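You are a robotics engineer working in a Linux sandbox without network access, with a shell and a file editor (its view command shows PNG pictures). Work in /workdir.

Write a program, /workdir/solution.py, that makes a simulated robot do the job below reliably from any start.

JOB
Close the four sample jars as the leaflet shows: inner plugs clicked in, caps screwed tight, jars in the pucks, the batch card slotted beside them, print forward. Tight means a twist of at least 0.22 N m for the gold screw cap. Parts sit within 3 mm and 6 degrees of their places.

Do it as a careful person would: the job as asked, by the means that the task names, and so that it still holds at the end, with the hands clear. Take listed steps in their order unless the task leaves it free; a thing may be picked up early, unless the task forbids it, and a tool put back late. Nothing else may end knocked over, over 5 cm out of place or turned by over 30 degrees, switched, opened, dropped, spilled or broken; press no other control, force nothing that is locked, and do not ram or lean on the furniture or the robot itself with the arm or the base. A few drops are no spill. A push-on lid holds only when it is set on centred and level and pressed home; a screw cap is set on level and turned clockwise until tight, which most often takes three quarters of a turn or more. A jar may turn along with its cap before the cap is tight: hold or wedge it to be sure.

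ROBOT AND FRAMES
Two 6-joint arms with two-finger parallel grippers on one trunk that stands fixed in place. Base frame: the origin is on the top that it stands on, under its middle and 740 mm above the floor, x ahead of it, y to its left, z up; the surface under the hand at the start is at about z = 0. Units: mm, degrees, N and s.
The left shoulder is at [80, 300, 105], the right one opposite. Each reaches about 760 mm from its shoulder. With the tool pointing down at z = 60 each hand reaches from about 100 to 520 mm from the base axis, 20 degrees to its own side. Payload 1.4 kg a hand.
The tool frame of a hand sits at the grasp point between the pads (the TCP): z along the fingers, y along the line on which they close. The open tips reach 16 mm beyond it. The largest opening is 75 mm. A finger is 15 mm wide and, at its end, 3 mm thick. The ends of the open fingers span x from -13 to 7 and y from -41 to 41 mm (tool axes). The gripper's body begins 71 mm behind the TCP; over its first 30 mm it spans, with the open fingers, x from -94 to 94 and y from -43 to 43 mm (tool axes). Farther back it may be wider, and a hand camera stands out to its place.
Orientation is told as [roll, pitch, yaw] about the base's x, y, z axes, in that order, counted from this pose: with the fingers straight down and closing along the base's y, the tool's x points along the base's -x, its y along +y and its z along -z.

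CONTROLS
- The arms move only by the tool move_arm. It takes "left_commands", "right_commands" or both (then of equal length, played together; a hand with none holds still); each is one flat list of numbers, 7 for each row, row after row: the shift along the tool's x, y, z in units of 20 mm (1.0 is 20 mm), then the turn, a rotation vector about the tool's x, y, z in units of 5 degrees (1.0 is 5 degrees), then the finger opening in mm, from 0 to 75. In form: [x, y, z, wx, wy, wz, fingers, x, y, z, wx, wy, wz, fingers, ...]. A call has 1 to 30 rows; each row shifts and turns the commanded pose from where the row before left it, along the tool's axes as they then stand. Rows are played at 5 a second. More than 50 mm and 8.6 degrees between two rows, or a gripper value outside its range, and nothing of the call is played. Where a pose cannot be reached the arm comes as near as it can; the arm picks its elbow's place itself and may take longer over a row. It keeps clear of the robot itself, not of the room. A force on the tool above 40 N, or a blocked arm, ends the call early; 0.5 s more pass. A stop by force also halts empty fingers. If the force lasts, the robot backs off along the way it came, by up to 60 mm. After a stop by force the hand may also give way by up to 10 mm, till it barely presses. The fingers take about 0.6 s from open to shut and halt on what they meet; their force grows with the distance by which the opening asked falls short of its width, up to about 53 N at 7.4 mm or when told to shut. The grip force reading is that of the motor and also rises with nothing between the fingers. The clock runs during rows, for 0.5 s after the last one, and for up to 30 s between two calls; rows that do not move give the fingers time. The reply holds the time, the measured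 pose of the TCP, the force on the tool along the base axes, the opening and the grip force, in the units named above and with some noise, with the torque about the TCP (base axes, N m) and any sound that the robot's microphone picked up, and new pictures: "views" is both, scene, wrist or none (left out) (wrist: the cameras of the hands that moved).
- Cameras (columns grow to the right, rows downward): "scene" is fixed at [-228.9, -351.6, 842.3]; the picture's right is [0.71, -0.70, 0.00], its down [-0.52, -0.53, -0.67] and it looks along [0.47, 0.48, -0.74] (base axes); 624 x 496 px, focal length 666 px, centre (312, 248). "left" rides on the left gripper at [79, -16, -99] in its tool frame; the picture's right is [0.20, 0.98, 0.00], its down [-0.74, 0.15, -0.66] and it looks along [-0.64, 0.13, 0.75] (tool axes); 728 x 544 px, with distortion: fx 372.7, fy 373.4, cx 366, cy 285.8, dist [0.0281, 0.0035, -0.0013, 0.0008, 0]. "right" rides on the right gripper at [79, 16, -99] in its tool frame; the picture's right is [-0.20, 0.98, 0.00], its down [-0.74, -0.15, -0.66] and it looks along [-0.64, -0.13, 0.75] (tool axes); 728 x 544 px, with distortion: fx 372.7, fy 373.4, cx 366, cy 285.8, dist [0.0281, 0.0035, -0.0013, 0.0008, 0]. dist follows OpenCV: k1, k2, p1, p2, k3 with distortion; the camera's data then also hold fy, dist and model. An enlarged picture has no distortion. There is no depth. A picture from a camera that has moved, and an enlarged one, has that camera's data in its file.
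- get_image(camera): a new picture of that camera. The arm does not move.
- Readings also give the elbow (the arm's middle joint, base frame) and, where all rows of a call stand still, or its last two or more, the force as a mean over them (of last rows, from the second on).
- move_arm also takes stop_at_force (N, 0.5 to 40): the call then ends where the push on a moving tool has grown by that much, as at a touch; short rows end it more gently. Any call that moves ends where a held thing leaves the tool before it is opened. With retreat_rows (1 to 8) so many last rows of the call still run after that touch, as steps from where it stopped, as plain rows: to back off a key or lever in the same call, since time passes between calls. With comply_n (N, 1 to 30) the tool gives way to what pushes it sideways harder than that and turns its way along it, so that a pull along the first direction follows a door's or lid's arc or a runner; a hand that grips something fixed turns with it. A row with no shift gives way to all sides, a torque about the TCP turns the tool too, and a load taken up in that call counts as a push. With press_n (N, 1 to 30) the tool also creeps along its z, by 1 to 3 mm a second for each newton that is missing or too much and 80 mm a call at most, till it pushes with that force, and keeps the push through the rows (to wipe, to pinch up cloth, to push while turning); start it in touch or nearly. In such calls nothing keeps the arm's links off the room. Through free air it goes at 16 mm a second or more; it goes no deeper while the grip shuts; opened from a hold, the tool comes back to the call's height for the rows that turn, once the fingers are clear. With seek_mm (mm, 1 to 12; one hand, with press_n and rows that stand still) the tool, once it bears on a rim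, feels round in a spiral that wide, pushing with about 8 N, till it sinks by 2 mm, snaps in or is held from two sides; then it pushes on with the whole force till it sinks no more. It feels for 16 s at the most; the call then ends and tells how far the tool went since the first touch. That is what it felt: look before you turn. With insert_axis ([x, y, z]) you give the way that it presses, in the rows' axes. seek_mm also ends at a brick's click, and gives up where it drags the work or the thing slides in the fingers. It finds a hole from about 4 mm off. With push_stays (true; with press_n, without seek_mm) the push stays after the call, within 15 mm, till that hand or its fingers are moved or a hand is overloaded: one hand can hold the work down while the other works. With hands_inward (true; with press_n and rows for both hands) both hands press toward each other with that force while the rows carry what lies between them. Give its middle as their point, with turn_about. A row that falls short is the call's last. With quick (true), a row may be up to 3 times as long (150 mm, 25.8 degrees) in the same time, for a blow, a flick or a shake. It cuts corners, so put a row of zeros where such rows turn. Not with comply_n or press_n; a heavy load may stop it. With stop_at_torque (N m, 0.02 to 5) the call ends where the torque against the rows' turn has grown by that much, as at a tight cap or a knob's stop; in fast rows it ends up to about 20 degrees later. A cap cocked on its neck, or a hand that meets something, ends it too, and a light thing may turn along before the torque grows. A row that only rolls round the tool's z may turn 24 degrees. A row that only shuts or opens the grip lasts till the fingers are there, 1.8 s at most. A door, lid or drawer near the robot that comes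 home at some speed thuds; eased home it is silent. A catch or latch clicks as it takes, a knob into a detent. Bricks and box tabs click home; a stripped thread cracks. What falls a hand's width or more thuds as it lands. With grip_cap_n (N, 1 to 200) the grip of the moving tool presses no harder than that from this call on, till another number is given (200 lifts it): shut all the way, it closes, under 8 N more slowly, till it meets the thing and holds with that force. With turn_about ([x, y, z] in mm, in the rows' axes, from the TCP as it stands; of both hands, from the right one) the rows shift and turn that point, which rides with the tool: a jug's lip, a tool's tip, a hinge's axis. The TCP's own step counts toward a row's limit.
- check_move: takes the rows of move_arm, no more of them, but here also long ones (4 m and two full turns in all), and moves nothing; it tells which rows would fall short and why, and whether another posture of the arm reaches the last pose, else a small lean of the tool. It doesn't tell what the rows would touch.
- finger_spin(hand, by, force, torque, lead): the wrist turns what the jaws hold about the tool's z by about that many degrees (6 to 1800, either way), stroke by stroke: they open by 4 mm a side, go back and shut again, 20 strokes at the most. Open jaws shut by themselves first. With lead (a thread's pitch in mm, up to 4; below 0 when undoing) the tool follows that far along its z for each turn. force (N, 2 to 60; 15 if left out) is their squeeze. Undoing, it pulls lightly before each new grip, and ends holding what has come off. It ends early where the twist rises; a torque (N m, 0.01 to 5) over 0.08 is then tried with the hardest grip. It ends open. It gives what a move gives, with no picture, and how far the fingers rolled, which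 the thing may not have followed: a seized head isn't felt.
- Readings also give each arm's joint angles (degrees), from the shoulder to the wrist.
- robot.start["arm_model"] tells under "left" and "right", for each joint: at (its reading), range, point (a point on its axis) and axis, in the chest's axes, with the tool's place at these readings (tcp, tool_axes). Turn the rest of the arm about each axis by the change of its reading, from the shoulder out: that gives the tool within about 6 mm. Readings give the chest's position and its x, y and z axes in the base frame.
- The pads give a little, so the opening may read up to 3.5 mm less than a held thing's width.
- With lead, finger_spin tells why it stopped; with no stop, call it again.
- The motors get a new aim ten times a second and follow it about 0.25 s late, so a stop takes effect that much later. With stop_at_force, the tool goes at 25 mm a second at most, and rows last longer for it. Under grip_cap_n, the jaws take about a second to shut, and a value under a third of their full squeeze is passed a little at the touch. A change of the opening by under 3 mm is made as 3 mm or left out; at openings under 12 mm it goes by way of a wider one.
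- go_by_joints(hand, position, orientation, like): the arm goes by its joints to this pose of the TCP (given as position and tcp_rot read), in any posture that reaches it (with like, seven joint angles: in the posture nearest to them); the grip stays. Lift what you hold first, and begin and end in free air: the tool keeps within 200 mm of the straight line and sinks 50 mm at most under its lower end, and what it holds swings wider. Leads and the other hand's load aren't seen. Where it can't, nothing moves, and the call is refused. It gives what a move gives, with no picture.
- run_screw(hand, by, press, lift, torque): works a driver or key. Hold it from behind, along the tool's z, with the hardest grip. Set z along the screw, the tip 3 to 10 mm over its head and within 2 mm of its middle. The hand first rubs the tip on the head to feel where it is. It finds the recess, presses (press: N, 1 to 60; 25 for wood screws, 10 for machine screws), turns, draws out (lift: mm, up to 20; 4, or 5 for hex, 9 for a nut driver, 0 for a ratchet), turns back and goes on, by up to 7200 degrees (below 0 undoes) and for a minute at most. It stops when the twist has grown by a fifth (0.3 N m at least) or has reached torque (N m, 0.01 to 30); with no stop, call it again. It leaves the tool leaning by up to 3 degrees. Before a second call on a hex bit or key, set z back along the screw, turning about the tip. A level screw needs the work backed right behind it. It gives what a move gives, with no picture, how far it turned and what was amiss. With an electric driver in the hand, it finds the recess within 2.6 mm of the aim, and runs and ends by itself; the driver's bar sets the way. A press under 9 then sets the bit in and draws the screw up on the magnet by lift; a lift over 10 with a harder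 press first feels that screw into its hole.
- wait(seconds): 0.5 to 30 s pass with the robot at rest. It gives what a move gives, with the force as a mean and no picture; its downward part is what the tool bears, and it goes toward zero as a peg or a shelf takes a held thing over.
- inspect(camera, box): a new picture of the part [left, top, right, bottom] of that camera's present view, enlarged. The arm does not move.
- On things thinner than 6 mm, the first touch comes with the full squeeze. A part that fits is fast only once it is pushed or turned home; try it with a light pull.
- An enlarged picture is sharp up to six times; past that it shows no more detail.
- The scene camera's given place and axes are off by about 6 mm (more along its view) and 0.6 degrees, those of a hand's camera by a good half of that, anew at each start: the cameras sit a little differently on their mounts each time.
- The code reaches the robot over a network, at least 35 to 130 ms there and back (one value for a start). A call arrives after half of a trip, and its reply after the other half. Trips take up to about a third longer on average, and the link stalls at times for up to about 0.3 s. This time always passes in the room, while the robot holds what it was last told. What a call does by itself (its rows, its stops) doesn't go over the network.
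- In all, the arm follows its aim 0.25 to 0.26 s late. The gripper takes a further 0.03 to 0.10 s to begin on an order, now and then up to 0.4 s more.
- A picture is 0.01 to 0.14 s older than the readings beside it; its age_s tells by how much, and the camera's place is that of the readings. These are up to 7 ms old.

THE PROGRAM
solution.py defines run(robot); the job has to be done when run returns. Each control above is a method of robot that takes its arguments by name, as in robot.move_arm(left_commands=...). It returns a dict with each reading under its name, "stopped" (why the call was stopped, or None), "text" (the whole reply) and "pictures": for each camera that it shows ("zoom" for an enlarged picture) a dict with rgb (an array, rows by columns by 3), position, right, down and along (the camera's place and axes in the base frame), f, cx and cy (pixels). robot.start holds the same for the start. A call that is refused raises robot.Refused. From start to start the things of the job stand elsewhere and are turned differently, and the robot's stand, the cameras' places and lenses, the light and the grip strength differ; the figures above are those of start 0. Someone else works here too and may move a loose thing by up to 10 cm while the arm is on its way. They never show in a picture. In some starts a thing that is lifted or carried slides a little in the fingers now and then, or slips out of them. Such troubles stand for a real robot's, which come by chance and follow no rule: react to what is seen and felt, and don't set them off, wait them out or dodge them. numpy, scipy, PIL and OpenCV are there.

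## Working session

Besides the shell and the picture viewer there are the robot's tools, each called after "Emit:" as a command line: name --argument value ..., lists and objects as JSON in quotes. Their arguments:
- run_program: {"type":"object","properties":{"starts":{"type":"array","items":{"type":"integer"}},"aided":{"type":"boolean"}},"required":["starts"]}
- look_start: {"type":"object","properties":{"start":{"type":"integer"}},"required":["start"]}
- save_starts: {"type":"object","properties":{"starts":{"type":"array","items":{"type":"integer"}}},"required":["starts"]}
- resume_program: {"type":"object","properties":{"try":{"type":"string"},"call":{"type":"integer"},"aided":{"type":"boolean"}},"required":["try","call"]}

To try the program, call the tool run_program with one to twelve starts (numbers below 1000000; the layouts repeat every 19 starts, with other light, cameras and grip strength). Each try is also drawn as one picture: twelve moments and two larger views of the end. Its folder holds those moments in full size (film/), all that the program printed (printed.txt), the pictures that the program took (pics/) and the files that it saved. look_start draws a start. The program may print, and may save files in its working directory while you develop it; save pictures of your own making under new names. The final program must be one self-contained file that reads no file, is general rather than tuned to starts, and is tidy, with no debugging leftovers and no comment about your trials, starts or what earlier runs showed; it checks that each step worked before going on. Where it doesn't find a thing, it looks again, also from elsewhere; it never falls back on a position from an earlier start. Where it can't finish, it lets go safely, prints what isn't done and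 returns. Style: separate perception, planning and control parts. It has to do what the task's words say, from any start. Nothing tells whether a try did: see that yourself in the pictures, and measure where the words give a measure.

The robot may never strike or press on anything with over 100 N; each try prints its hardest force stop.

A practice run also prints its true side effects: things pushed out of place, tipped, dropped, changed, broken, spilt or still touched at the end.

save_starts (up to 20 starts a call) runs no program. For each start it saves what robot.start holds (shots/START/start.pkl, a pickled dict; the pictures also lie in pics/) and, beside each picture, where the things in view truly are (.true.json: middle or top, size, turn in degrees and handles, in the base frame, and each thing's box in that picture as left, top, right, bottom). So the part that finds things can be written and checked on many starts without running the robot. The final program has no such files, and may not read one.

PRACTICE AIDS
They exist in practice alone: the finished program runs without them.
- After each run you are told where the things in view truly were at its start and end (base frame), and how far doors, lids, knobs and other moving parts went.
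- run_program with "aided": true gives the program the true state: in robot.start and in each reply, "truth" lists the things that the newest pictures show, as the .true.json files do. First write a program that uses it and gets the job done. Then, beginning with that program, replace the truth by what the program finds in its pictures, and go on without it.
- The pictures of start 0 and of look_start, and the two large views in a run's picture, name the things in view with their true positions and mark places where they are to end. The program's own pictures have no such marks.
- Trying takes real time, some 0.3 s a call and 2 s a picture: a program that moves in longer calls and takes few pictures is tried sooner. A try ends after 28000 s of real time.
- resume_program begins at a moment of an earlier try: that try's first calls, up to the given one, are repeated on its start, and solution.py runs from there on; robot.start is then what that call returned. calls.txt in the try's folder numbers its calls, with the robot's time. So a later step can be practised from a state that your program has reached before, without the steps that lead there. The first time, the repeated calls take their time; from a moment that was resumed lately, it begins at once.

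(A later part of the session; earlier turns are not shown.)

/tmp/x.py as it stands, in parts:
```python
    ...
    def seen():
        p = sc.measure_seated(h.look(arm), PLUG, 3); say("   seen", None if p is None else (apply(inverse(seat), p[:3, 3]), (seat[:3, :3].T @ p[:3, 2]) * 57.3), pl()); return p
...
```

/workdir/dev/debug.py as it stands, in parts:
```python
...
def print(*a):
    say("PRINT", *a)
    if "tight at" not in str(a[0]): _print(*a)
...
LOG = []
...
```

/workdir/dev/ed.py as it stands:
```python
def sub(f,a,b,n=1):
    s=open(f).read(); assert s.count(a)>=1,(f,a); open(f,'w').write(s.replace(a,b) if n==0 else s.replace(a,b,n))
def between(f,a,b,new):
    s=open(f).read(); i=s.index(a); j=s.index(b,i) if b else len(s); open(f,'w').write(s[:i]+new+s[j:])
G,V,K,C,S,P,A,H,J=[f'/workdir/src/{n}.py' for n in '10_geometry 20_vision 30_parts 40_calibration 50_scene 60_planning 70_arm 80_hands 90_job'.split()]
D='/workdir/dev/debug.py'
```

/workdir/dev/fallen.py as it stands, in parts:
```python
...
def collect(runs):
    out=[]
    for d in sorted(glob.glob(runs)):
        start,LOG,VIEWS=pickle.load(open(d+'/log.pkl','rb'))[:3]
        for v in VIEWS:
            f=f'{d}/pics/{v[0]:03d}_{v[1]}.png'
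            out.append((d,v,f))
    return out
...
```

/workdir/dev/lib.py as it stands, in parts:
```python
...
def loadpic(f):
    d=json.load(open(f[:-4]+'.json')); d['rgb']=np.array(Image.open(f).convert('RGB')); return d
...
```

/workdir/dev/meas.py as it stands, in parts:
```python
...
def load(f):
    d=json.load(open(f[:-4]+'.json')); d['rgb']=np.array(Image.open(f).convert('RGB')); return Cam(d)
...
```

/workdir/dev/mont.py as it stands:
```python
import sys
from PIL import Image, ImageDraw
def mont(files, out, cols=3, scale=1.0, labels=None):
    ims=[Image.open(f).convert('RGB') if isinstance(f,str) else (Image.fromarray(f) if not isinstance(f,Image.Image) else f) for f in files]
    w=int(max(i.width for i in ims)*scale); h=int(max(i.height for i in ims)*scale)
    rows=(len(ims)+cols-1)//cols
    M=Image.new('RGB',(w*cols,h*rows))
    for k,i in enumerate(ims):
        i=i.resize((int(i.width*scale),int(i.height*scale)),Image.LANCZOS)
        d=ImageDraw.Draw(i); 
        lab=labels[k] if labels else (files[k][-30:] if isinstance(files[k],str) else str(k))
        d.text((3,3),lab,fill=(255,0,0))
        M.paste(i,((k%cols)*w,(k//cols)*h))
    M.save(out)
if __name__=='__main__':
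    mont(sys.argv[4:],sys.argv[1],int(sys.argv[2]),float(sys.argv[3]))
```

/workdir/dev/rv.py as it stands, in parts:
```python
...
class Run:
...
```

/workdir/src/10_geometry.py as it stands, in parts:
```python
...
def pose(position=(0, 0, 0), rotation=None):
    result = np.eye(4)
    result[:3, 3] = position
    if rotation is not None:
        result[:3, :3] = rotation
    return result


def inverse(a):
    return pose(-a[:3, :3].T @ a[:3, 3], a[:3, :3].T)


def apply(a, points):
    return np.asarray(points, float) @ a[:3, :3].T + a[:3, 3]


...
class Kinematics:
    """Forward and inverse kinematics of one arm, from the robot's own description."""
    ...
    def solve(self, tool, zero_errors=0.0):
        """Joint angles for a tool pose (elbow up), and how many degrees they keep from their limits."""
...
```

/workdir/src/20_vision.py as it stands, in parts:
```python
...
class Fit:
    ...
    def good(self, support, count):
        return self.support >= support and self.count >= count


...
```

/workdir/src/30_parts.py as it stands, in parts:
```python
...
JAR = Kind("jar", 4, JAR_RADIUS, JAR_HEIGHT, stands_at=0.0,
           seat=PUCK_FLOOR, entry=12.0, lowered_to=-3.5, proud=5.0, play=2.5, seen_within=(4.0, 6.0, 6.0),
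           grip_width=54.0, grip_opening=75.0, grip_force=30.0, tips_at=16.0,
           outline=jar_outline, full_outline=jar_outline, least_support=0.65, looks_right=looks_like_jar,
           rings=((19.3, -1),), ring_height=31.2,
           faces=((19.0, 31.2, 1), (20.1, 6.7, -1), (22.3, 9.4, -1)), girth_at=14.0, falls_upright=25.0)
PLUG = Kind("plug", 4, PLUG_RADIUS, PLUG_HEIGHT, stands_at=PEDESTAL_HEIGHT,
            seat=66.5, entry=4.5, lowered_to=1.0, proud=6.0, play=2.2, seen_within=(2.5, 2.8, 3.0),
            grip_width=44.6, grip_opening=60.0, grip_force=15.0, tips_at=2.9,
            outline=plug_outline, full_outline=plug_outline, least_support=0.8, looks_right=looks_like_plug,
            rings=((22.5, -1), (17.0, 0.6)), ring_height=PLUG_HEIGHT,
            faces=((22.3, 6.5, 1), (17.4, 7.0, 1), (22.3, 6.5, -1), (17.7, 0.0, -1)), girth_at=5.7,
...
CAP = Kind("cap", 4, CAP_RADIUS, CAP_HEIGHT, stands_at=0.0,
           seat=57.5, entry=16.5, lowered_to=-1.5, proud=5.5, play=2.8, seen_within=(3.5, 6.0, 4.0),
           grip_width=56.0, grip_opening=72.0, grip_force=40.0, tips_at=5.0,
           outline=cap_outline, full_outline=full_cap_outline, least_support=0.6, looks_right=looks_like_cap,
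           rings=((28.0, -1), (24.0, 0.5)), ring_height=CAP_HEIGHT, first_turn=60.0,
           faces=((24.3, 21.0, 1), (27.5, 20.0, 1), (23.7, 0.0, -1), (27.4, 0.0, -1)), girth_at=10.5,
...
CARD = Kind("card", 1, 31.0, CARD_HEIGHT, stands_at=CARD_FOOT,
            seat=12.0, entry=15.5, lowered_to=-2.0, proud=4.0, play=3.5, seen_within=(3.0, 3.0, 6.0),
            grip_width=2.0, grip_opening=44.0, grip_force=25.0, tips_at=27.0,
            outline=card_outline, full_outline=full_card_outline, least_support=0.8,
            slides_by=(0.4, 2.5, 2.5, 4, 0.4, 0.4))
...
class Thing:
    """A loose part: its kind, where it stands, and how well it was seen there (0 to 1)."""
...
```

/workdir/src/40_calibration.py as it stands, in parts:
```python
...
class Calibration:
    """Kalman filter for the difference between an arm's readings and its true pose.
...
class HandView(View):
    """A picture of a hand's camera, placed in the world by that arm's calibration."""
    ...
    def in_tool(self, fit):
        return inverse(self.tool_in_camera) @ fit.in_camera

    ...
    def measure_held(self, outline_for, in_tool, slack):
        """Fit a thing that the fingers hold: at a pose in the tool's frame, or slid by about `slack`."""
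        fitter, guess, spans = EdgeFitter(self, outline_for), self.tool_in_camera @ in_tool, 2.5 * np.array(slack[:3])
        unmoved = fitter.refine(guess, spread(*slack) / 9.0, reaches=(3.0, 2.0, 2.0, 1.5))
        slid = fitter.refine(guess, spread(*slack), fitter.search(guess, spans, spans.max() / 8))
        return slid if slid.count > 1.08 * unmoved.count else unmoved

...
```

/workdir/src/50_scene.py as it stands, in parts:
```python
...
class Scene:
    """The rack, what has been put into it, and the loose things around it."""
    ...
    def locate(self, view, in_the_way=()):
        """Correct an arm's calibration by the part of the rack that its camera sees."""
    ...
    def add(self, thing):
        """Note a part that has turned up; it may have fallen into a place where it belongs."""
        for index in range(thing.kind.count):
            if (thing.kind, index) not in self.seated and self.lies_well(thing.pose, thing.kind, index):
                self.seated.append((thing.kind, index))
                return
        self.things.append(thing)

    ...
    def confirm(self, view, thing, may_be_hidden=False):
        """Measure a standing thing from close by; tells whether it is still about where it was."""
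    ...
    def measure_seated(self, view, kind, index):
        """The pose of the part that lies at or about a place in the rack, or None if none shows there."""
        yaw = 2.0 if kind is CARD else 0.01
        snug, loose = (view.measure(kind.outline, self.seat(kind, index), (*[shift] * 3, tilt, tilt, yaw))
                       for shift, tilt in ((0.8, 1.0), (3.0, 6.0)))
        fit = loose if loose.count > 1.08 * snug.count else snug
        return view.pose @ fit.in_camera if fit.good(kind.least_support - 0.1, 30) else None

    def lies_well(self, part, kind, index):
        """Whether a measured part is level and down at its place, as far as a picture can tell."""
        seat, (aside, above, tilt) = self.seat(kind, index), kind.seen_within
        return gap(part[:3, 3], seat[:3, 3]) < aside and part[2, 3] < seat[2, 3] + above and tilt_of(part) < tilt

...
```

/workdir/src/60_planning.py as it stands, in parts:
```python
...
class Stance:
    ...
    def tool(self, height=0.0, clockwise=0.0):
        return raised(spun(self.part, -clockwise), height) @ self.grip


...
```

View /workdir/v/a.png

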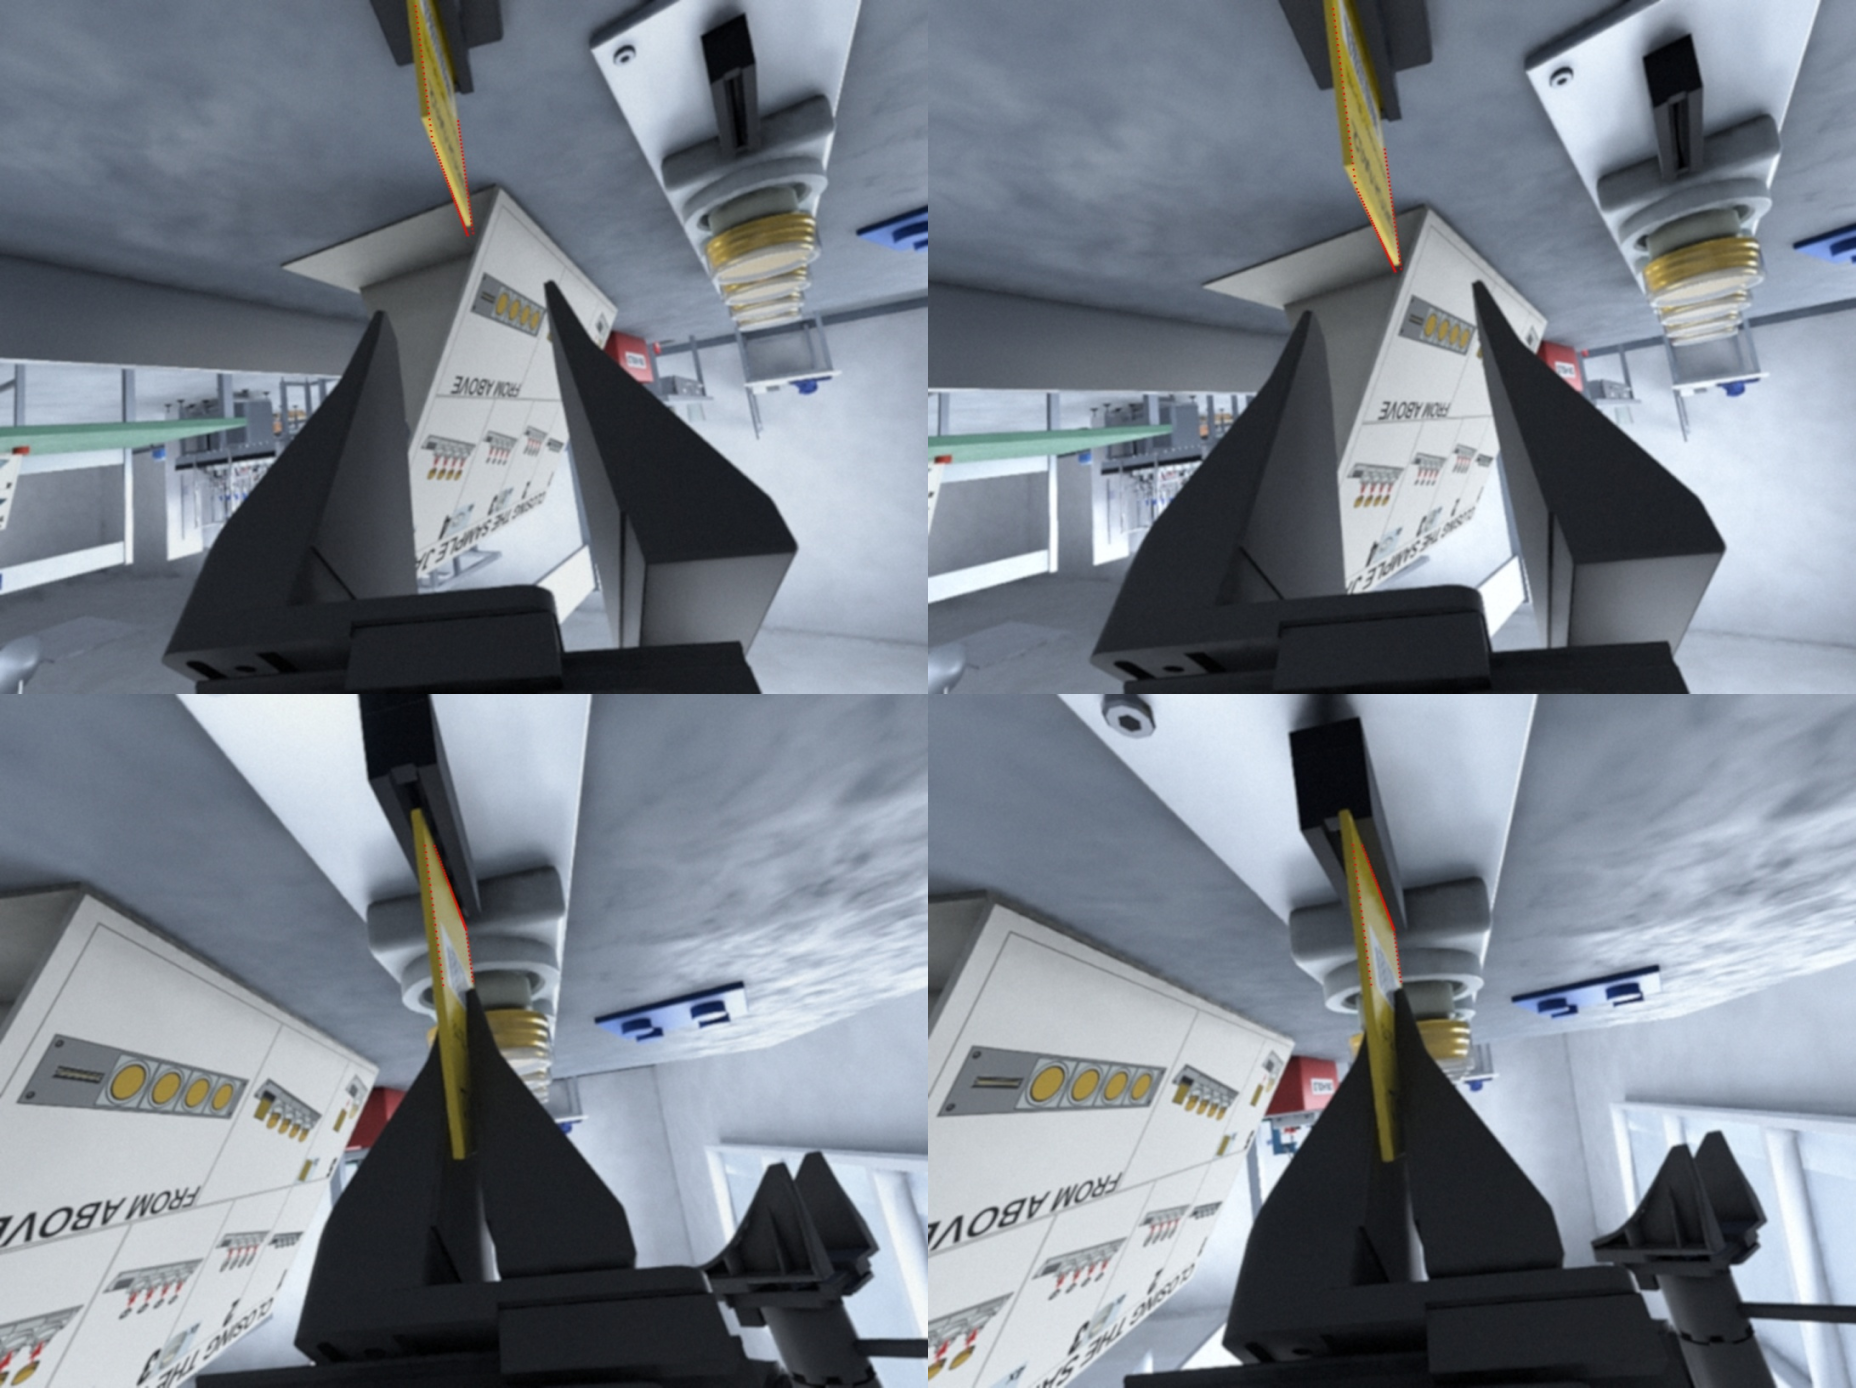

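```bash
cd /workdir; cat dev/rv.py dev/lib.py; for r in 038 039 043 049 054; do ls -d runs/${r}_* | head -1; ls $(ls -d runs/${r}_* | head -1)/pics | wc -l; done; grep -h "confirm card" runs/04[39]*/dev.txt runs/054*/dev.txt | cut -c1-170 | awk '{print}' | head -80
```

```text
# replay helper: rebuild the views of a run
from lib import *
class Run:
    def __init__(s,run):
        s.dir=glob.glob(f'/workdir/runs/{run}*')[0]+'/'
        s.start,s.LOG,s.VIEWS=pickle.load(open(s.dir+'log.pkl','rb'))[:3]
        pics=[p for p in sorted(glob.glob(s.dir+'pics/*.png'),key=lambda p:int(p.split('/')[-1].split('_')[0])) if not p.split('/')[-1].startswith('000')]
        s.pics=dict(zip([n+1 for n,l in enumerate(s.LOG) if l[0]=='get_image'],pics))
        s.kin={h:Kinematics(s.start,h) for h in('left','right')}
    def view(s,call):
        k=[v[0] for v in s.VIEWS].index(call); c,side,reading,tic,width,state,cov,load=s.VIEWS[k][:8]
        cal=Calibration(s.kin[side]); cal.state=state.copy(); cal.covariance=cov.copy(); cal.angles=s.kin[side].solve(reading)[0]
        v=HandView(loadpic(s.pics[call]),cal,reading,tic,width); v.load=load; v.side=side; v.call=call
        v.truth=s.LOG[call-1][2].get('truth')
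        return v
    def best(s,point,after,before=9999,n=1):
        out=[]
        for V in s.VIEWS:
            if after<=V[0]<=before and V[7] is None:
                v=s.view(V[0]); p=v.project(np.array(point,float))
                if v.shows(p,border=40): out.append((np.linalg.norm(v.pose[:3,3]-point),v))
        return [v for _,v in sorted(out,key=lambda a:a[0])[:n]]
def crop(v,point,half=45,size=300):
    p=v.project(np.array(point,float)); d=np.linalg.norm(v.pose[:3,3]-point); h=half*373/d
    M=np.float32([[size/2/h,0,size/2-p[0]*size/2/h],[0,size/2/h,size/2-p[1]*size/2/h]])
    return cv2.warpAffine(v.rgb,M,(size,size),flags=cv2.INTER_CUBIC)
import glob,pickle,json,sys,time
sys.path.insert(0,'/workdir/dev')
for _f in sorted(glob.glob('/workdir/src/*.py')): exec(compile(open(_f).read(),_f,'exec'))
from mont import mont
from PIL import Image
def loadpic(f):
    d=json.load(open(f[:-4]+'.json')); d['rgb']=np.array(Image.open(f).convert('RGB')); return d
def rd(L,h): return pose(L[h+'_position'],Rotation.from_euler('xyz',L[h+'_tcp_rot'],degrees=True).as_matrix()@FINGERS_DOWN)
def dots(view,pix,k=1,im=None,col=(255,0,0),gain=1):
    if im is None: im=cv2.resize(np.clip(view.rgb*float(gain),0,255).astype(np.uint8),None,fx=k,fy=k,interpolation=cv2.INTER_CUBIC)
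    for u,v in (np.reshape(pix,(-1,2))+.5)*k-.5:
        if abs(u)<5e3 and abs(v)<5e3: cv2.circle(im,(int(u*16),int(v*16)),12,col,-1,cv2.LINE_AA,4)
    return im
def rays(view,uv):
    K=np.array([[view.focal[0],0,view.centre[0]],[0,view.focal[1],view.centre[1]],[0,0,1]])
    n=cv2.undistortPoints(np.array(uv,float).reshape(-1,1,2),K,view.distortion)[:,0]
    return np.c_[n,np.ones(len(n))]
np.set_printoptions(precision=2,suppress=True,linewidth=170)
runs/038_start33
172
runs/039_start39
192
runs/043_start53
186
runs/049_start121
160
runs/054_start200
180
[1004 #656]   confirm card True 1.00/99 r0.00/0 [ 489.1 -343.4   12. ] moved [ 1.  -2.4  0. ] T[481, -341]z[12.0, 82.0]t0y-74
[1006 #658]   confirm card True 1.00/99 r0.00/0 [ 489.5 -342.3   12. ] moved [0.4 1.1 0. ] T[481, -341]z[12.0, 82.0]t0y-74
[870 #593]   confirm card True 0.99/98 R0.91/198 [ 467.6 -240.7   12. ] moved [-1.2 -0.2  0. ] T[459, -244]z[12.0, 82.0]t0y-112
[872 #595]   confirm card True 1.00/99 R0.90/180 [ 467.2 -241.1   12. ] moved [-0.4 -0.4  0. ] T[459, -244]z[12.0, 82.0]t0y-112
[906 #631]   confirm card True 0.97/96 R0.90/188 [ 471.3 -233.3   12. ] moved [-1.7 -0.   0. ] T[479, -231]z[12.0, 82.0]t0y-121
[907 #633]   confirm card True 1.00/99 R0.85/171 [ 471.1 -233.6   12. ] moved [-0.2 -0.3  0. ] T[479, -231]z[12.0, 82.0]t0y-121
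[945 #633]   confirm card True 1.00/86 R0.75/135 [497.8  -4.1  12. ] moved [ 1.1 -0.3  0. ] T[495, -6]z[12.0, 82.0]t0y-113
[947 #635]   confirm card True 1.00/98 R0.82/157 [498.   -3.7  12. ] moved [0.1 0.5 0. ] T[495, -6]z[12.0, 82.0]t0y-113
[1045 #647]   confirm card True 1.00/99 r0.00/0 [ 390.6 -325.1   12. ] moved [-0.1 -2.5  0. ] T[426, -315]z[12.0, 82.0]t0y-83
[1047 #649]   confirm card True 1.00/99 r0.00/0 [ 390.5 -325.5   12. ] moved [-0.1 -0.4  0. ] T[426, -315]z[12.0, 82.0]t0y-83
[945 #615]   confirm card True 1.00/99 r0.00/0 [ 464.4 -302.3   12. ] moved [-1.5 -1.5  0. ] T[475, -299]z[12.0, 82.0]t0y-67
[947 #617]   confirm card True 1.00/99 r0.00/0 [ 464.7 -301.9   12. ] moved [0.2 0.4 0. ] T[475, -299]z[12.0, 82.0]t0y-67
[845 #611]   confirm card True 1.00/93 R0.81/161 [503.2 -32.4  12. ] moved [-0.3 -1.5  0. ] T[500, -28]z[12.0, 82.0]t0y-115
[846 #613]   confirm card True 1.00/99 R0.71/146 [503.4 -32.   12. ] moved [0.3 0.4 0. ] T[500, -28]z[12.0, 82.0]t0y-115
[827 #598]   confirm card True 1.00/92 r0.00/0 [419.5 -50.2  12. ] moved [-0.3 -0.7  0. ] T[429, -45]z[12.0, 82.0]t0y-80
[829 #600]   confirm card True 1.00/99 r0.00/0 [419.7 -49.8  12. ] moved [0.2 0.4 0. ] T[429, -45]z[12.0, 82.0]t0y-80
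[805 #577]   confirm card True 0.98/97 R1.00/91 [438.1 -62.4  12. ] moved [-0.4 -0.2  0. ] T[437, -64]z[12.0, 82.0]t0y-100
[807 #579]   confirm card True 0.96/95 R1.00/76 [437.8 -63.1  12. ] moved [-0.3 -0.7  0. ] T[437, -64]z[12.0, 82.0]t0y-100
[892 #615]   confirm card True 0.98/97 R0.93/131 [ 426.8 -206.5   12. ] moved [ 1. -0.  0.] T[434, -208]z[12.0, 82.0]t0y-64
[894 #617]   confirm card True 1.00/99 R0.94/125 [ 426.7 -207.6   12. ] moved [-0.1 -1.   0. ] T[434, -208]z[12.0, 82.0]t0y-64
[918 #597]   confirm card True 1.00/99 R0.91/200 [ 477.2 -299.9   12. ] moved [-2.1 -1.1  0. ] T[453, -309]z[12.0, 82.0]t0y-126
[920 #599]   confirm card True 1.00/99 R0.90/185 [ 476.6 -300.4   12. ] moved [-0.6 -0.5  0. ] T[453, -309]z[12.0, 82.0]t0y-126
[822 #591]   confirm card True 0.97/96 R1.00/91 [437.1 -63.   12. ] moved [-0.6 -0.8  0. ] T[437, -64]z[12.0, 82.0]t0y-100
[824 #593]   confirm card True 0.95/94 R0.97/61 [436.8 -63.6  12. ] moved [-0.3 -0.7  0. ] T[437, -64]z[12.0, 82.0]t0y-100
[863 #612]   confirm card False 0.53/47 r0.00/0 [456.4 -53.6  12. ] moved [0. 0. 0.] T[454, -53]z[12.0, 82.0]t0y-55
[891 #622]   confirm card True 0.91/84 r0.00/0 [456.2 -53.2  12. ] moved [-0.5 -0.3  0. ] T[454, -53]z[12.0, 82.0]t0y-55
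[893 #624]   confirm card True 0.95/94 r0.00/0 [456.  -52.8  12. ] moved [-0.2  0.4  0. ] T[454, -53]z[12.0, 82.0]t0y-55
[898 #605]   confirm card True 1.00/99 R0.90/219 [ 468.9 -240.2   12. ] moved [-1.  0.  0.] T[459, -244]z[12.0, 82.0]t0y-112
[900 #607]   confirm card True 1.00/99 R0.89/193 [ 468.3 -240.8   12. ] moved [-0.5 -0.7  0. ] T[459, -244]z[12.0, 82.0]t0y-112
[991 #657]   confirm card True 1.00/93 R0.67/124 [498.2  -3.8  12. ] moved [ 1.2 -1.   0. ] T[495, -6]z[12.0, 82.0]t0y-113
[993 #659]   confirm card True 1.00/99 R0.76/148 [498.   -3.9  12. ] moved [-0.2 -0.2  0. ] T[495, -6]z[12.0, 82.0]t0y-113
[1043 #675]   confirm card True 1.00/99 r0.00/0 [ 398.3 -333.2   12. ] moved [-1.2 -2.7  0. ] T[426, -315]z[12.0, 82.0]t0y-83
[1045 #677]   confirm card True 1.00/99 r0.00/0 [ 398.8 -333.3   12. ] moved [ 0.4 -0.2  0. ] T[426, -315]z[12.0, 82.0]t0y-83
[973 #623]   confirm card True 0.94/93 R0.96/134 [ 403.  -273.7   12. ] moved [1.5 0.3 0. ] T[384, -273]z[12.0, 82.0]t0y-69
[975 #625]   confirm card True 0.99/98 R0.95/127 [ 402.9 -273.6   12. ] moved [-0.1  0.1  0. ] T[384, -273]z[12.0, 82.0]t0y-69
[1019 #658]   confirm card True 1.00/99 R0.83/141 [ 539. -292.   12.] moved [-1.1 -1.2  0. ] T[537, -290]z[12.0, 82.0]t0y-97
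[1021 #660]   confirm card True 1.00/99 R0.81/129 [ 538.7 -291.7   12. ] moved [-0.3  0.3  0. ] T[537, -290]z[12.0, 82.0]t0y-97
[926 #628]   confirm card True 1.00/81 R0.78/181 [ 546.9 -194.5   12. ] moved [-1.8 -0.4  0. ] T[541, -206]z[12.0, 82.0]t0y-96
[928 #630]   confirm card True 1.00/99 R0.77/202 [ 547.  -194.6   12. ] moved [ 0.1 -0.1  0. ] T[541, -206]z[12.0, 82.0]t0y-96
[890 #587]   confirm card True 0.94/76 r0.00/0 [456.9 -54.4  12. ] moved [-0.7 -1.1  0. ] T[454, -53]z[12.0, 82.0]t0y-55
[892 #589]   confirm card True 0.96/95 r0.00/0 [457.4 -53.5  12. ] moved [0.6 0.8 0. ] T[454, -53]z[12.0, 82.0]t0y-55
[830 #592]   confirm card True 0.99/84 r0.00/0 [419.6 -49.2  12. ] moved [-1.  -0.4  0. ] T[429, -45]z[12.0, 82.0]t0y-80
[832 #594]   confirm card True 1.00/99 r0.00/0 [419.8 -49.1  12. ] moved [0.3 0.1 0. ] T[429, -45]z[12.0, 82.0]t0y-80
[830 #574]   confirm card True 1.00/85 r0.00/0 [418.2 -49.9  12. ] moved [-1.1 -0.3  0. ] T[429, -45]z[12.0, 82.0]t0y-80
[834 #578]   confirm card True 1.00/98 r0.00/0 [418.7 -49.5  12. ] moved [0.5 0.4 0. ] T[429, -45]z[12.0, 82.0]t0y-80
[1008 #644]   confirm card True 0.90/89 R0.96/137 [ 402.  -274.2   12. ] moved [-0.8 -1.1  0. ] T[384, -273]z[12.0, 82.0]t0y-69
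[1010 #646]   confirm card True 1.00/99 R0.93/121 [ 402.3 -273.9   12. ] moved [0.3 0.4 0. ] T[384, -273]z[12.0, 82.0]t0y-69
[934 #627]   confirm card True 0.99/98 R0.96/132 [ 424.8 -207.1   12. ] moved [ 0.8 -0.1  0. ] dz -0.6 T[434, -208]z[12.0, 82.0]t0y-64
[936 #629]   confirm card True 0.98/97 R0.96/129 [ 424.6 -207.4   12. ] moved [-0.2 -0.3  0. ] dz -0.6 T[434, -208]z[12.0, 82.0]t0y-64
[956 #629]   confirm card True 1.00/99 R0.83/186 [ 474.7 -301.6   12. ] moved [-1.1 -1.4  0. ] dz -0.3 T[453, -309]z[12.0, 82.0]t0y-126
[958 #631]   confirm card True 1.00/99 R0.83/173 [ 474.5 -302.1   12. ] moved [-0.2 -0.4  0. ] dz -0.2 T[453, -309]z[12.0, 82.0]t0y-126
[930 #606]   confirm card True 0.97/96 R1.00/46 [ 562.2 -193.6   12. ] moved [0.3 0.7 0. ] dz -0.3 T[537, -208]z[12.0, 82.0]t0y-75
[932 #608]   confirm card True 1.00/99 r0.94/32 [ 562.4 -194.2   12. ] moved [ 0.2 -0.6  0. ] dz -0.3 T[537, -208]z[12.0, 82.0]t0y-75
[982 #695]   confirm card True 1.00/99 R0.90/159 [ 433.8 -232.9   12. ] moved [-1.2  0.2  0. ] dz -0.4 T[450, -233]z[12.0, 82.0]t0y-112
[983 #697]   confirm card True 1.00/99 R0.89/132 [ 433.4 -233.4   12. ] moved [-0.4 -0.5  0. ] dz -0.3 T[450, -233]z[12.0, 82.0]t0y-112
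[856 #601]   confirm card True 0.95/81 R0.85/193 [509.9 -55.2  12. ] moved [ 0.4 -1.   0. ] dz -0.8 T[514, -51]z[12.0, 82.0]t0y-92
[859 #604]   confirm card True 0.95/94 R0.85/174 [510.1 -54.9  12. ] moved [0.2 0.3 0. ] dz -0.3 T[514, -51]z[12.0, 82.0]t0y-92
[1282 #806]   confirm card True 1.00/99 r0.00/0 [ 492.  -341.9   12. ] moved [ 1.9 -1.4  0. ] dz -0.3 T[481, -341]z[12.0, 82.0]t0y-74
[1284 #808]   confirm card True 1.00/99 r0.00/0 [ 492.4 -341.8   12. ] moved [0.4 0.1 0. ] dz -0.8 T[481, -341]z[12.0, 82.0]t0y-74
[1001 #639]   confirm card True 1.00/99 R0.87/167 [ 538.8 -292.2   12. ] moved [-1.3 -1.5  0. ] dz -0.6 T[537, -290]z[12.0, 82.0]t0y-97
[1003 #641]   confirm card True 1.00/99 R0.85/145 [ 538.8 -291.7   12. ] moved [0.  0.5 0. ] dz -0.3 T[537, -290]z[12.0, 82.0]t0y-97
[864 #561]   confirm card True 1.00/99 R0.85/120 [ 468.  -239.8   12. ] moved [-1.7  0.4  0. ] dz -1.0 T[459, -244]z[12.0, 82.0]t0y-112
[866 #563]   confirm card True 1.00/99 R0.87/92 [ 467.7 -240.5   12. ] moved [-0.3 -0.7  0. ] dz -0.7 T[459, -244]z[12.0, 82.0]t0y-112
[926 #604]   confirm card True 1.00/90 R0.77/195 [ 550.1 -193.3   12. ] moved [-2.3 -0.7  0. ] dz 0.3 T[541, -206]z[12.0, 82.0]t0y-96
[928 #606]   confirm card True 1.00/99 R0.81/225 [ 550.2 -192.5   12. ] moved [0.  0.8 0. ] dz 0.1 T[541, -206]z[12.0, 82.0]t0y-96
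[914 #625]   confirm card True 0.99/98 R0.87/181 [ 470.8 -233.5   12. ] moved [-1.1  0.1  0. ] dz -0.0 T[479, -231]z[12.0, 82.0]t0y-121
[916 #627]   confirm card True 1.00/99 R0.85/172 [ 470.4 -233.7   12. ] moved [-0.4 -0.2  0. ] dz 0.1 T[479, -231]z[12.0, 82.0]t0y-121
[983 #679]   confirm card True 0.78/73 R0.85/152 [501.7   3.9  12. ] moved [4. 8. 0.] dz -0.5 T[495, -6]z[12.0, 82.0]t0y-113
[985 #681]   confirm card True 0.83/82 R0.78/148 [502.6   5.3  12. ] moved [1.  1.4 0. ] dz -1.8 T[495, -6]z[12.0, 82.0]t0y-113
[1033 #651]   confirm card True 1.00/99 r0.00/0 [ 498.5 -291.    12. ] moved [-3.  -0.6  0. ] dz 0.1 T[516, -274]z[12.0, 82.0]t0y-67
[1035 #653]   confirm card True 1.00/99 r0.00/0 [ 498.1 -289.9   12. ] moved [-0.3  1.   0. ] dz 1.0 T[516, -274]z[12.0, 82.0]t0y-67
```

```bash
cd /workdir/dev; cat > mkcard.py <<'EOF'
# collect card views (stand and held) of the logged runs, with truth in the run's own world frame
from rv import *
import re,os
out=[]
for d in sorted(glob.glob('/workdir/runs/0*')):
    n=d.split('/')[-1]
    if n[:3] not in ('039','043','049','054') or not os.path.exists(d+'/log.pkl'): continue
    try: R=Run(n); SN=pickle.load(open(d+'/log.pkl','rb'))[3]
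    except Exception as e: print(n,e); continue
    snap=[(c,s) for c,(w,s) in SN.items() if 'card' in w]
    if not snap: continue
    c0,s=snap[0]; card=[p for k,p,q in s['things'] if k=='card']
    if not card: continue
    L=open(d+'/dev.txt').read()
    conf=[int(m) for m in re.findall(r'#(\d+)\]   confirm card',L)]
    held=[V[0] for V in R.VIEWS if V[7] and V[7][0]=='card'][:4]
    seat=[int(m) for m in re.findall(r'#(\d+)\]   seated card',L)]
    for tag,calls in (('stand',conf),('held',held),('seat',seat)):
        for c in calls:
            k=[v[0] for v in R.VIEWS].index(c); out.append(dict(run=n,tag=tag,call=c,V=R.VIEWS[k],pic=R.pics[c],start=R.start,card=card[0],rack=s['rack'],truth=R.LOG[c-1][2].get('truth'),things=s['things']))
pickle.dump(out,open('/workdir/dev/cards.pkl','wb')); print(len(out))
EOF
python3 mkcard.py; python3 - <<'EOF'
import pickle
o=pickle.load(open('/workdir/dev/cards.pkl','rb'))
print([t for t in o[-3]['truth'] if 'card' in t['name']]); print({t['name'] for e in o for t in e['truth'] or []})
EOF
```

```text
241
[{'name': 'batch card', 'centre': [423.0, -171.0, 85.0], 'size': [60.0, 2.0, 70.0], 'yaw': -90.0, 'tilt': 4, 'foot_top_z': [50.0, 121.0]}, {'name': 'card stand', 'centre': [516.0, -274.0, 14.0], 'size': [84.0, 44.0, 28.0], 'yaw': -67.0, 'tilt': 0, 'foot_top_z': [0.0, 28.0]}]
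{'batch card', 'white inner plug', 'sample jar', 'leaflet', 'gold screw cap', 'plug board', 'card stand'}
```

```bash
cd /workdir/dev; cat > t10.py <<'EOF'
# card fits: error along the card's width against the truth, also from guesses that are off
from rv import *
import os
O=pickle.load(open('cards.pkl','rb'))
if not os.path.exists('cardracks.pkl'):
    T={}
    for n in {e['run'] for e in O}:
        LOG=pickle.load(open(f'/workdir/runs/{n}/log.pkl','rb'))[1]
        J=np.array([t['centre'] for l in LOG for t in l[2].get('truth') or [] if t['name'] in('sample jar','gold screw cap') and t['centre'][2] in (51,68) and t['tilt']==0 and 360<t['centre'][0]<430])
        ys=np.sort(J[:,1]); y0=np.median(ys[ys<np.percentile(ys,1)+20]); y0=np.mean((ys-y0+42)%84-42)+y0
        T[n]=pose([np.mean(J[:,0]),y0+126,0])
    pickle.dump(T,open('cardracks.pkl','wb'))
T=pickle.load(open('cardracks.pkl','rb'))
def view_of(e):
    c,side,reading,tic,width,state,cov,load=e['V'][:8]; kin=Kinematics(e['start'],side)
    cal=Calibration(kin); cal.state=state.copy(); cal.covariance=cov.copy(); cal.angles=kin.solve(reading)[0]
    v=HandView(loadpic(e['pic']),cal,reading,tic,width); v.load=load
    sc=Scene(); sc.rack=e['rack']; sc.seated=[(k,i) for k in (JAR,PLUG,CAP) for i in range(4)]
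    return v,sc
def err(e,part):
    t=[t for t in e['truth'] if t['name']=='batch card']
    if not t: return None
    c=apply(e['rack']@inverse(T[e['run']]),t[0]['centre']); return (apply(part,[0,0,35])-c)@part[:3,:3]
if __name__=='__main__':
  for tag in sys.argv[1:]:
    offs=(0,-7,7) if tag=='stand' else (0,-5,5) if tag=='held' else (0,)
    E=[]; seen=set()
    for e in O:
        if e['tag']!=tag: continue
        if tag=='held' and (e['run'] in seen or e['run']=='054_start210' and 0): continue
        seen.add(e['run']); row=[]
        for off in offs:
            v,sc=view_of(e)
            if tag=='stand':
                sc.locate(v); th=Thing(CARD,e['card']@pose([0,off,0]),1); sc.things=[th]
                m=HandView.measure; last=[]
                v.measure=lambda *a,**k:(last.append(m(v,*a,**k)),last[-1])[1]
                ok=sc.confirm(v,th); part=th.pose; fit=last[-1]
            elif tag=='held':
                it=v.load[1]@pose([0,off,0]); fit=v.measure_held(CARD.full_outline,it,CARD.slides_by); ok=fit.good(.5,25); it=v.in_tool(fit) if ok else it
                sc.locate(v,[Thing(CARD,v.tool@it,1)]); part=v.tool@it
            else:
                sc.locate(v); m=HandView.measure; last=[]
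                v.measure=lambda *a,**k:(last.append(m(v,*a,**k)),last[-1])[1]
                part=sc.measure_seated(v,CARD,0); ok=part is not None and sc.lies_well(part,CARD,0); fit=last[0]
                if part is None: part=sc.seat(CARD,0)
            d=err(e,part); row.append((ok,fit.support,fit.count,*(d if d is not None else [np.nan]*3)))
        row=np.array(row,float); E.append(row)
        if (row[:,0]==0).any() or (np.abs(row[:,4])>2.6).any(): print(e['run'],e['call'],' | '.join(f"{r[0]:.0f} {r[1]:.2f}/{r[2]:.0f} {r[3:].round(1)}" for r in row))
    E=np.array(E)
    for k,off in enumerate(offs):
        g=E[:,k][E[:,k,0]>0]
        print('==',tag,off,'n',len(E),'ok',len(g),'support',np.percentile(g[:,1],[0,10,50]),'mean',np.nanmean(g[:,3:],0),'std',np.nanstd(g[:,3:],0),'bad',(np.abs(g[:,4])>2.6).sum())
EOF
(python3 t10.py stand > /tmp/s0.txt &  python3 t10.py held seat > /tmp/h0.txt; wait); grep == /tmp/s0.txt /tmp/h0.txt; grep -v == /tmp/h0.txt | head -30
```

```text
Traceback (most recent call last):
  File "/workdir/dev/t10.py", line 10, in <module>
    ys=np.sort(J[:,1]); y0=np.median(ys[ys<np.percentile(ys,1)+20]); y0=np.mean((ys-y0+42)%84-42)+y0
               ~^^^^^
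IndexError: too many indices for array: array is 1-dimensional, but 2 were indexed
Traceback (most recent call last):
  File "/workdir/dev/t10.py", line 10, in <module>
    ys=np.sort(J[:,1]); y0=np.median(ys[ys<np.percentile(ys,1)+20]); y0=np.mean((ys-y0+42)%84-42)+y0
               ~^^^^^
IndexError: too many indices for array: array is 1-dimensional, but 2 were indexed
```

```bash
cd /workdir/dev; python3 - <<'EOF'
from ed import *
f='/workdir/dev/t10.py'
sub(f,"O=pickle.load(open('cards.pkl','rb'))","O=[e for e in pickle.load(open('cards.pkl','rb')) if e['truth']]")
sub(f,"        ys=np.sort(","        if not len(J): print(n); continue\n        ys=np.sort(")
EOF
python3 t10.py; (python3 t10.py stand > /tmp/s0.txt &  python3 t10.py held seat > /tmp/h0.txt; wait); grep == /tmp/s0.txt /tmp/h0.txt; grep -v == /tmp/h0.txt | head -30
```

```text
/tmp/s0.txt:== stand 0 n 24 ok 23 support [0.78 0.96 1.  ] mean [-0.31  0.3   0.  ] std [0.81 2.   0.  ] bad 1
/tmp/s0.txt:== stand -7 n 24 ok 24 support [0.93 0.97 1.  ] mean [-0.39 -0.91  0.  ] std [0.8  0.95 0.  ] bad 2
/tmp/s0.txt:== stand 7 n 24 ok 22 support [0.81 0.93 1.  ] mean [-0.16  1.62  0.  ] std [0.87 3.15 0.  ] bad 4
/tmp/h0.txt:== held 0 n 12 ok 12 support [0.94 0.95 0.97] mean [ 0.    1.52 -0.82] std [0.5  4.39 0.59] bad 1
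/tmp/h0.txt:== held -5 n 12 ok 12 support [0.93 0.94 0.97] mean [-0.16 -0.48 -0.23] std [0.44 1.22 1.34] bad 1
/tmp/h0.txt:== held 5 n 12 ok 12 support [0.95 0.95 0.96] mean [ 0.15  2.59 -1.62] std [0.56 4.72 0.87] bad 2
/tmp/h0.txt:== seat 0 n 11 ok 11 support [0.99 0.99 1.  ] mean [ 0.69  0.37 -0.93] std [0.25 0.3  0.18] bad 0
054_start208 615 1 0.99/77 [ 0.7  1.6 -0.7] | 1 0.97/76 [ 0.3 -1.1  0.2] | 1 0.99/78 [ 1.   4.  -1.6]
054_start210 688 1 1.00/74 [ 0.6 15.9 -0.6] | 1 0.97/78 [ 0.3  3.1 -1.1] | 1 1.00/74 [ 0.8 17.8 -1.9]
```

```bash
cd /workdir; grep -n "card_outline\|\.step\|step=" src/*.py dev/debug.py | cut -c1-170; sed -n '/^def card_outline/,/^def rack_outline/p' src/30_parts.py
```

```text
src/20_vision.py:75:    def circle(cls, centre, radius, step=0, count=72):
src/20_vision.py:81:    def line(cls, first, last, across, step=0, spacing=2.5):
src/20_vision.py:89:        return Outline(self.points[keep], self.along[keep], self.across[keep], self.step[keep])
src/20_vision.py:152:        return np.where(outline.step[:, None] == 0, either_way, slope.mean(2) * outline.step[:, None])
src/30_parts.py:58:def card_outline(eye, lowest=24.0):
src/30_parts.py:69:def full_card_outline(eye):
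src/30_parts.py:71:    return Outline.joined([card_outline(eye, 0.0),
src/30_parts.py:262:            outline=card_outline, full_outline=full_card_outline, least_support=0.8,
src/30_parts.py:464:    fit = EdgeFitter(view, card_outline).refine(inverse(view.pose) @ guess, spread(4, 4, 0.5, 0.3, 0.5, 8),
def card_outline(eye, lowest=24.0):
    """Top and side edges of the card's face (x is its normal), down to a height."""
    toward, half = (1.0 if eye[0] > 0 else -1.0), CARD_WIDTH / 2
    edges = [Outline.line([-toward, -half + 1, CARD_HEIGHT], [-toward, half - 1, CARD_HEIGHT], UP, spacing=1.5)]
    for side in (-1, 1):
        face = -toward if eye[1] * side > half else toward
        ends = [[face, side * half, z] for z in (lowest, CARD_HEIGHT - 1)]
        edges.append(Outline.line(*ends, [0, side, 0], spacing=1.5))
    return Outline.joined(edges)


def full_card_outline(eye):
    toward, half = (1.0 if eye[0] > 0 else -1.0), CARD_WIDTH / 2
    return Outline.joined([card_outline(eye, 0.0),
                           Outline.line([toward, -half + 1, 0], [toward, half - 1, 0], -UP, spacing=1.5)])


def rack_outline(eye, cylinders=()):
```

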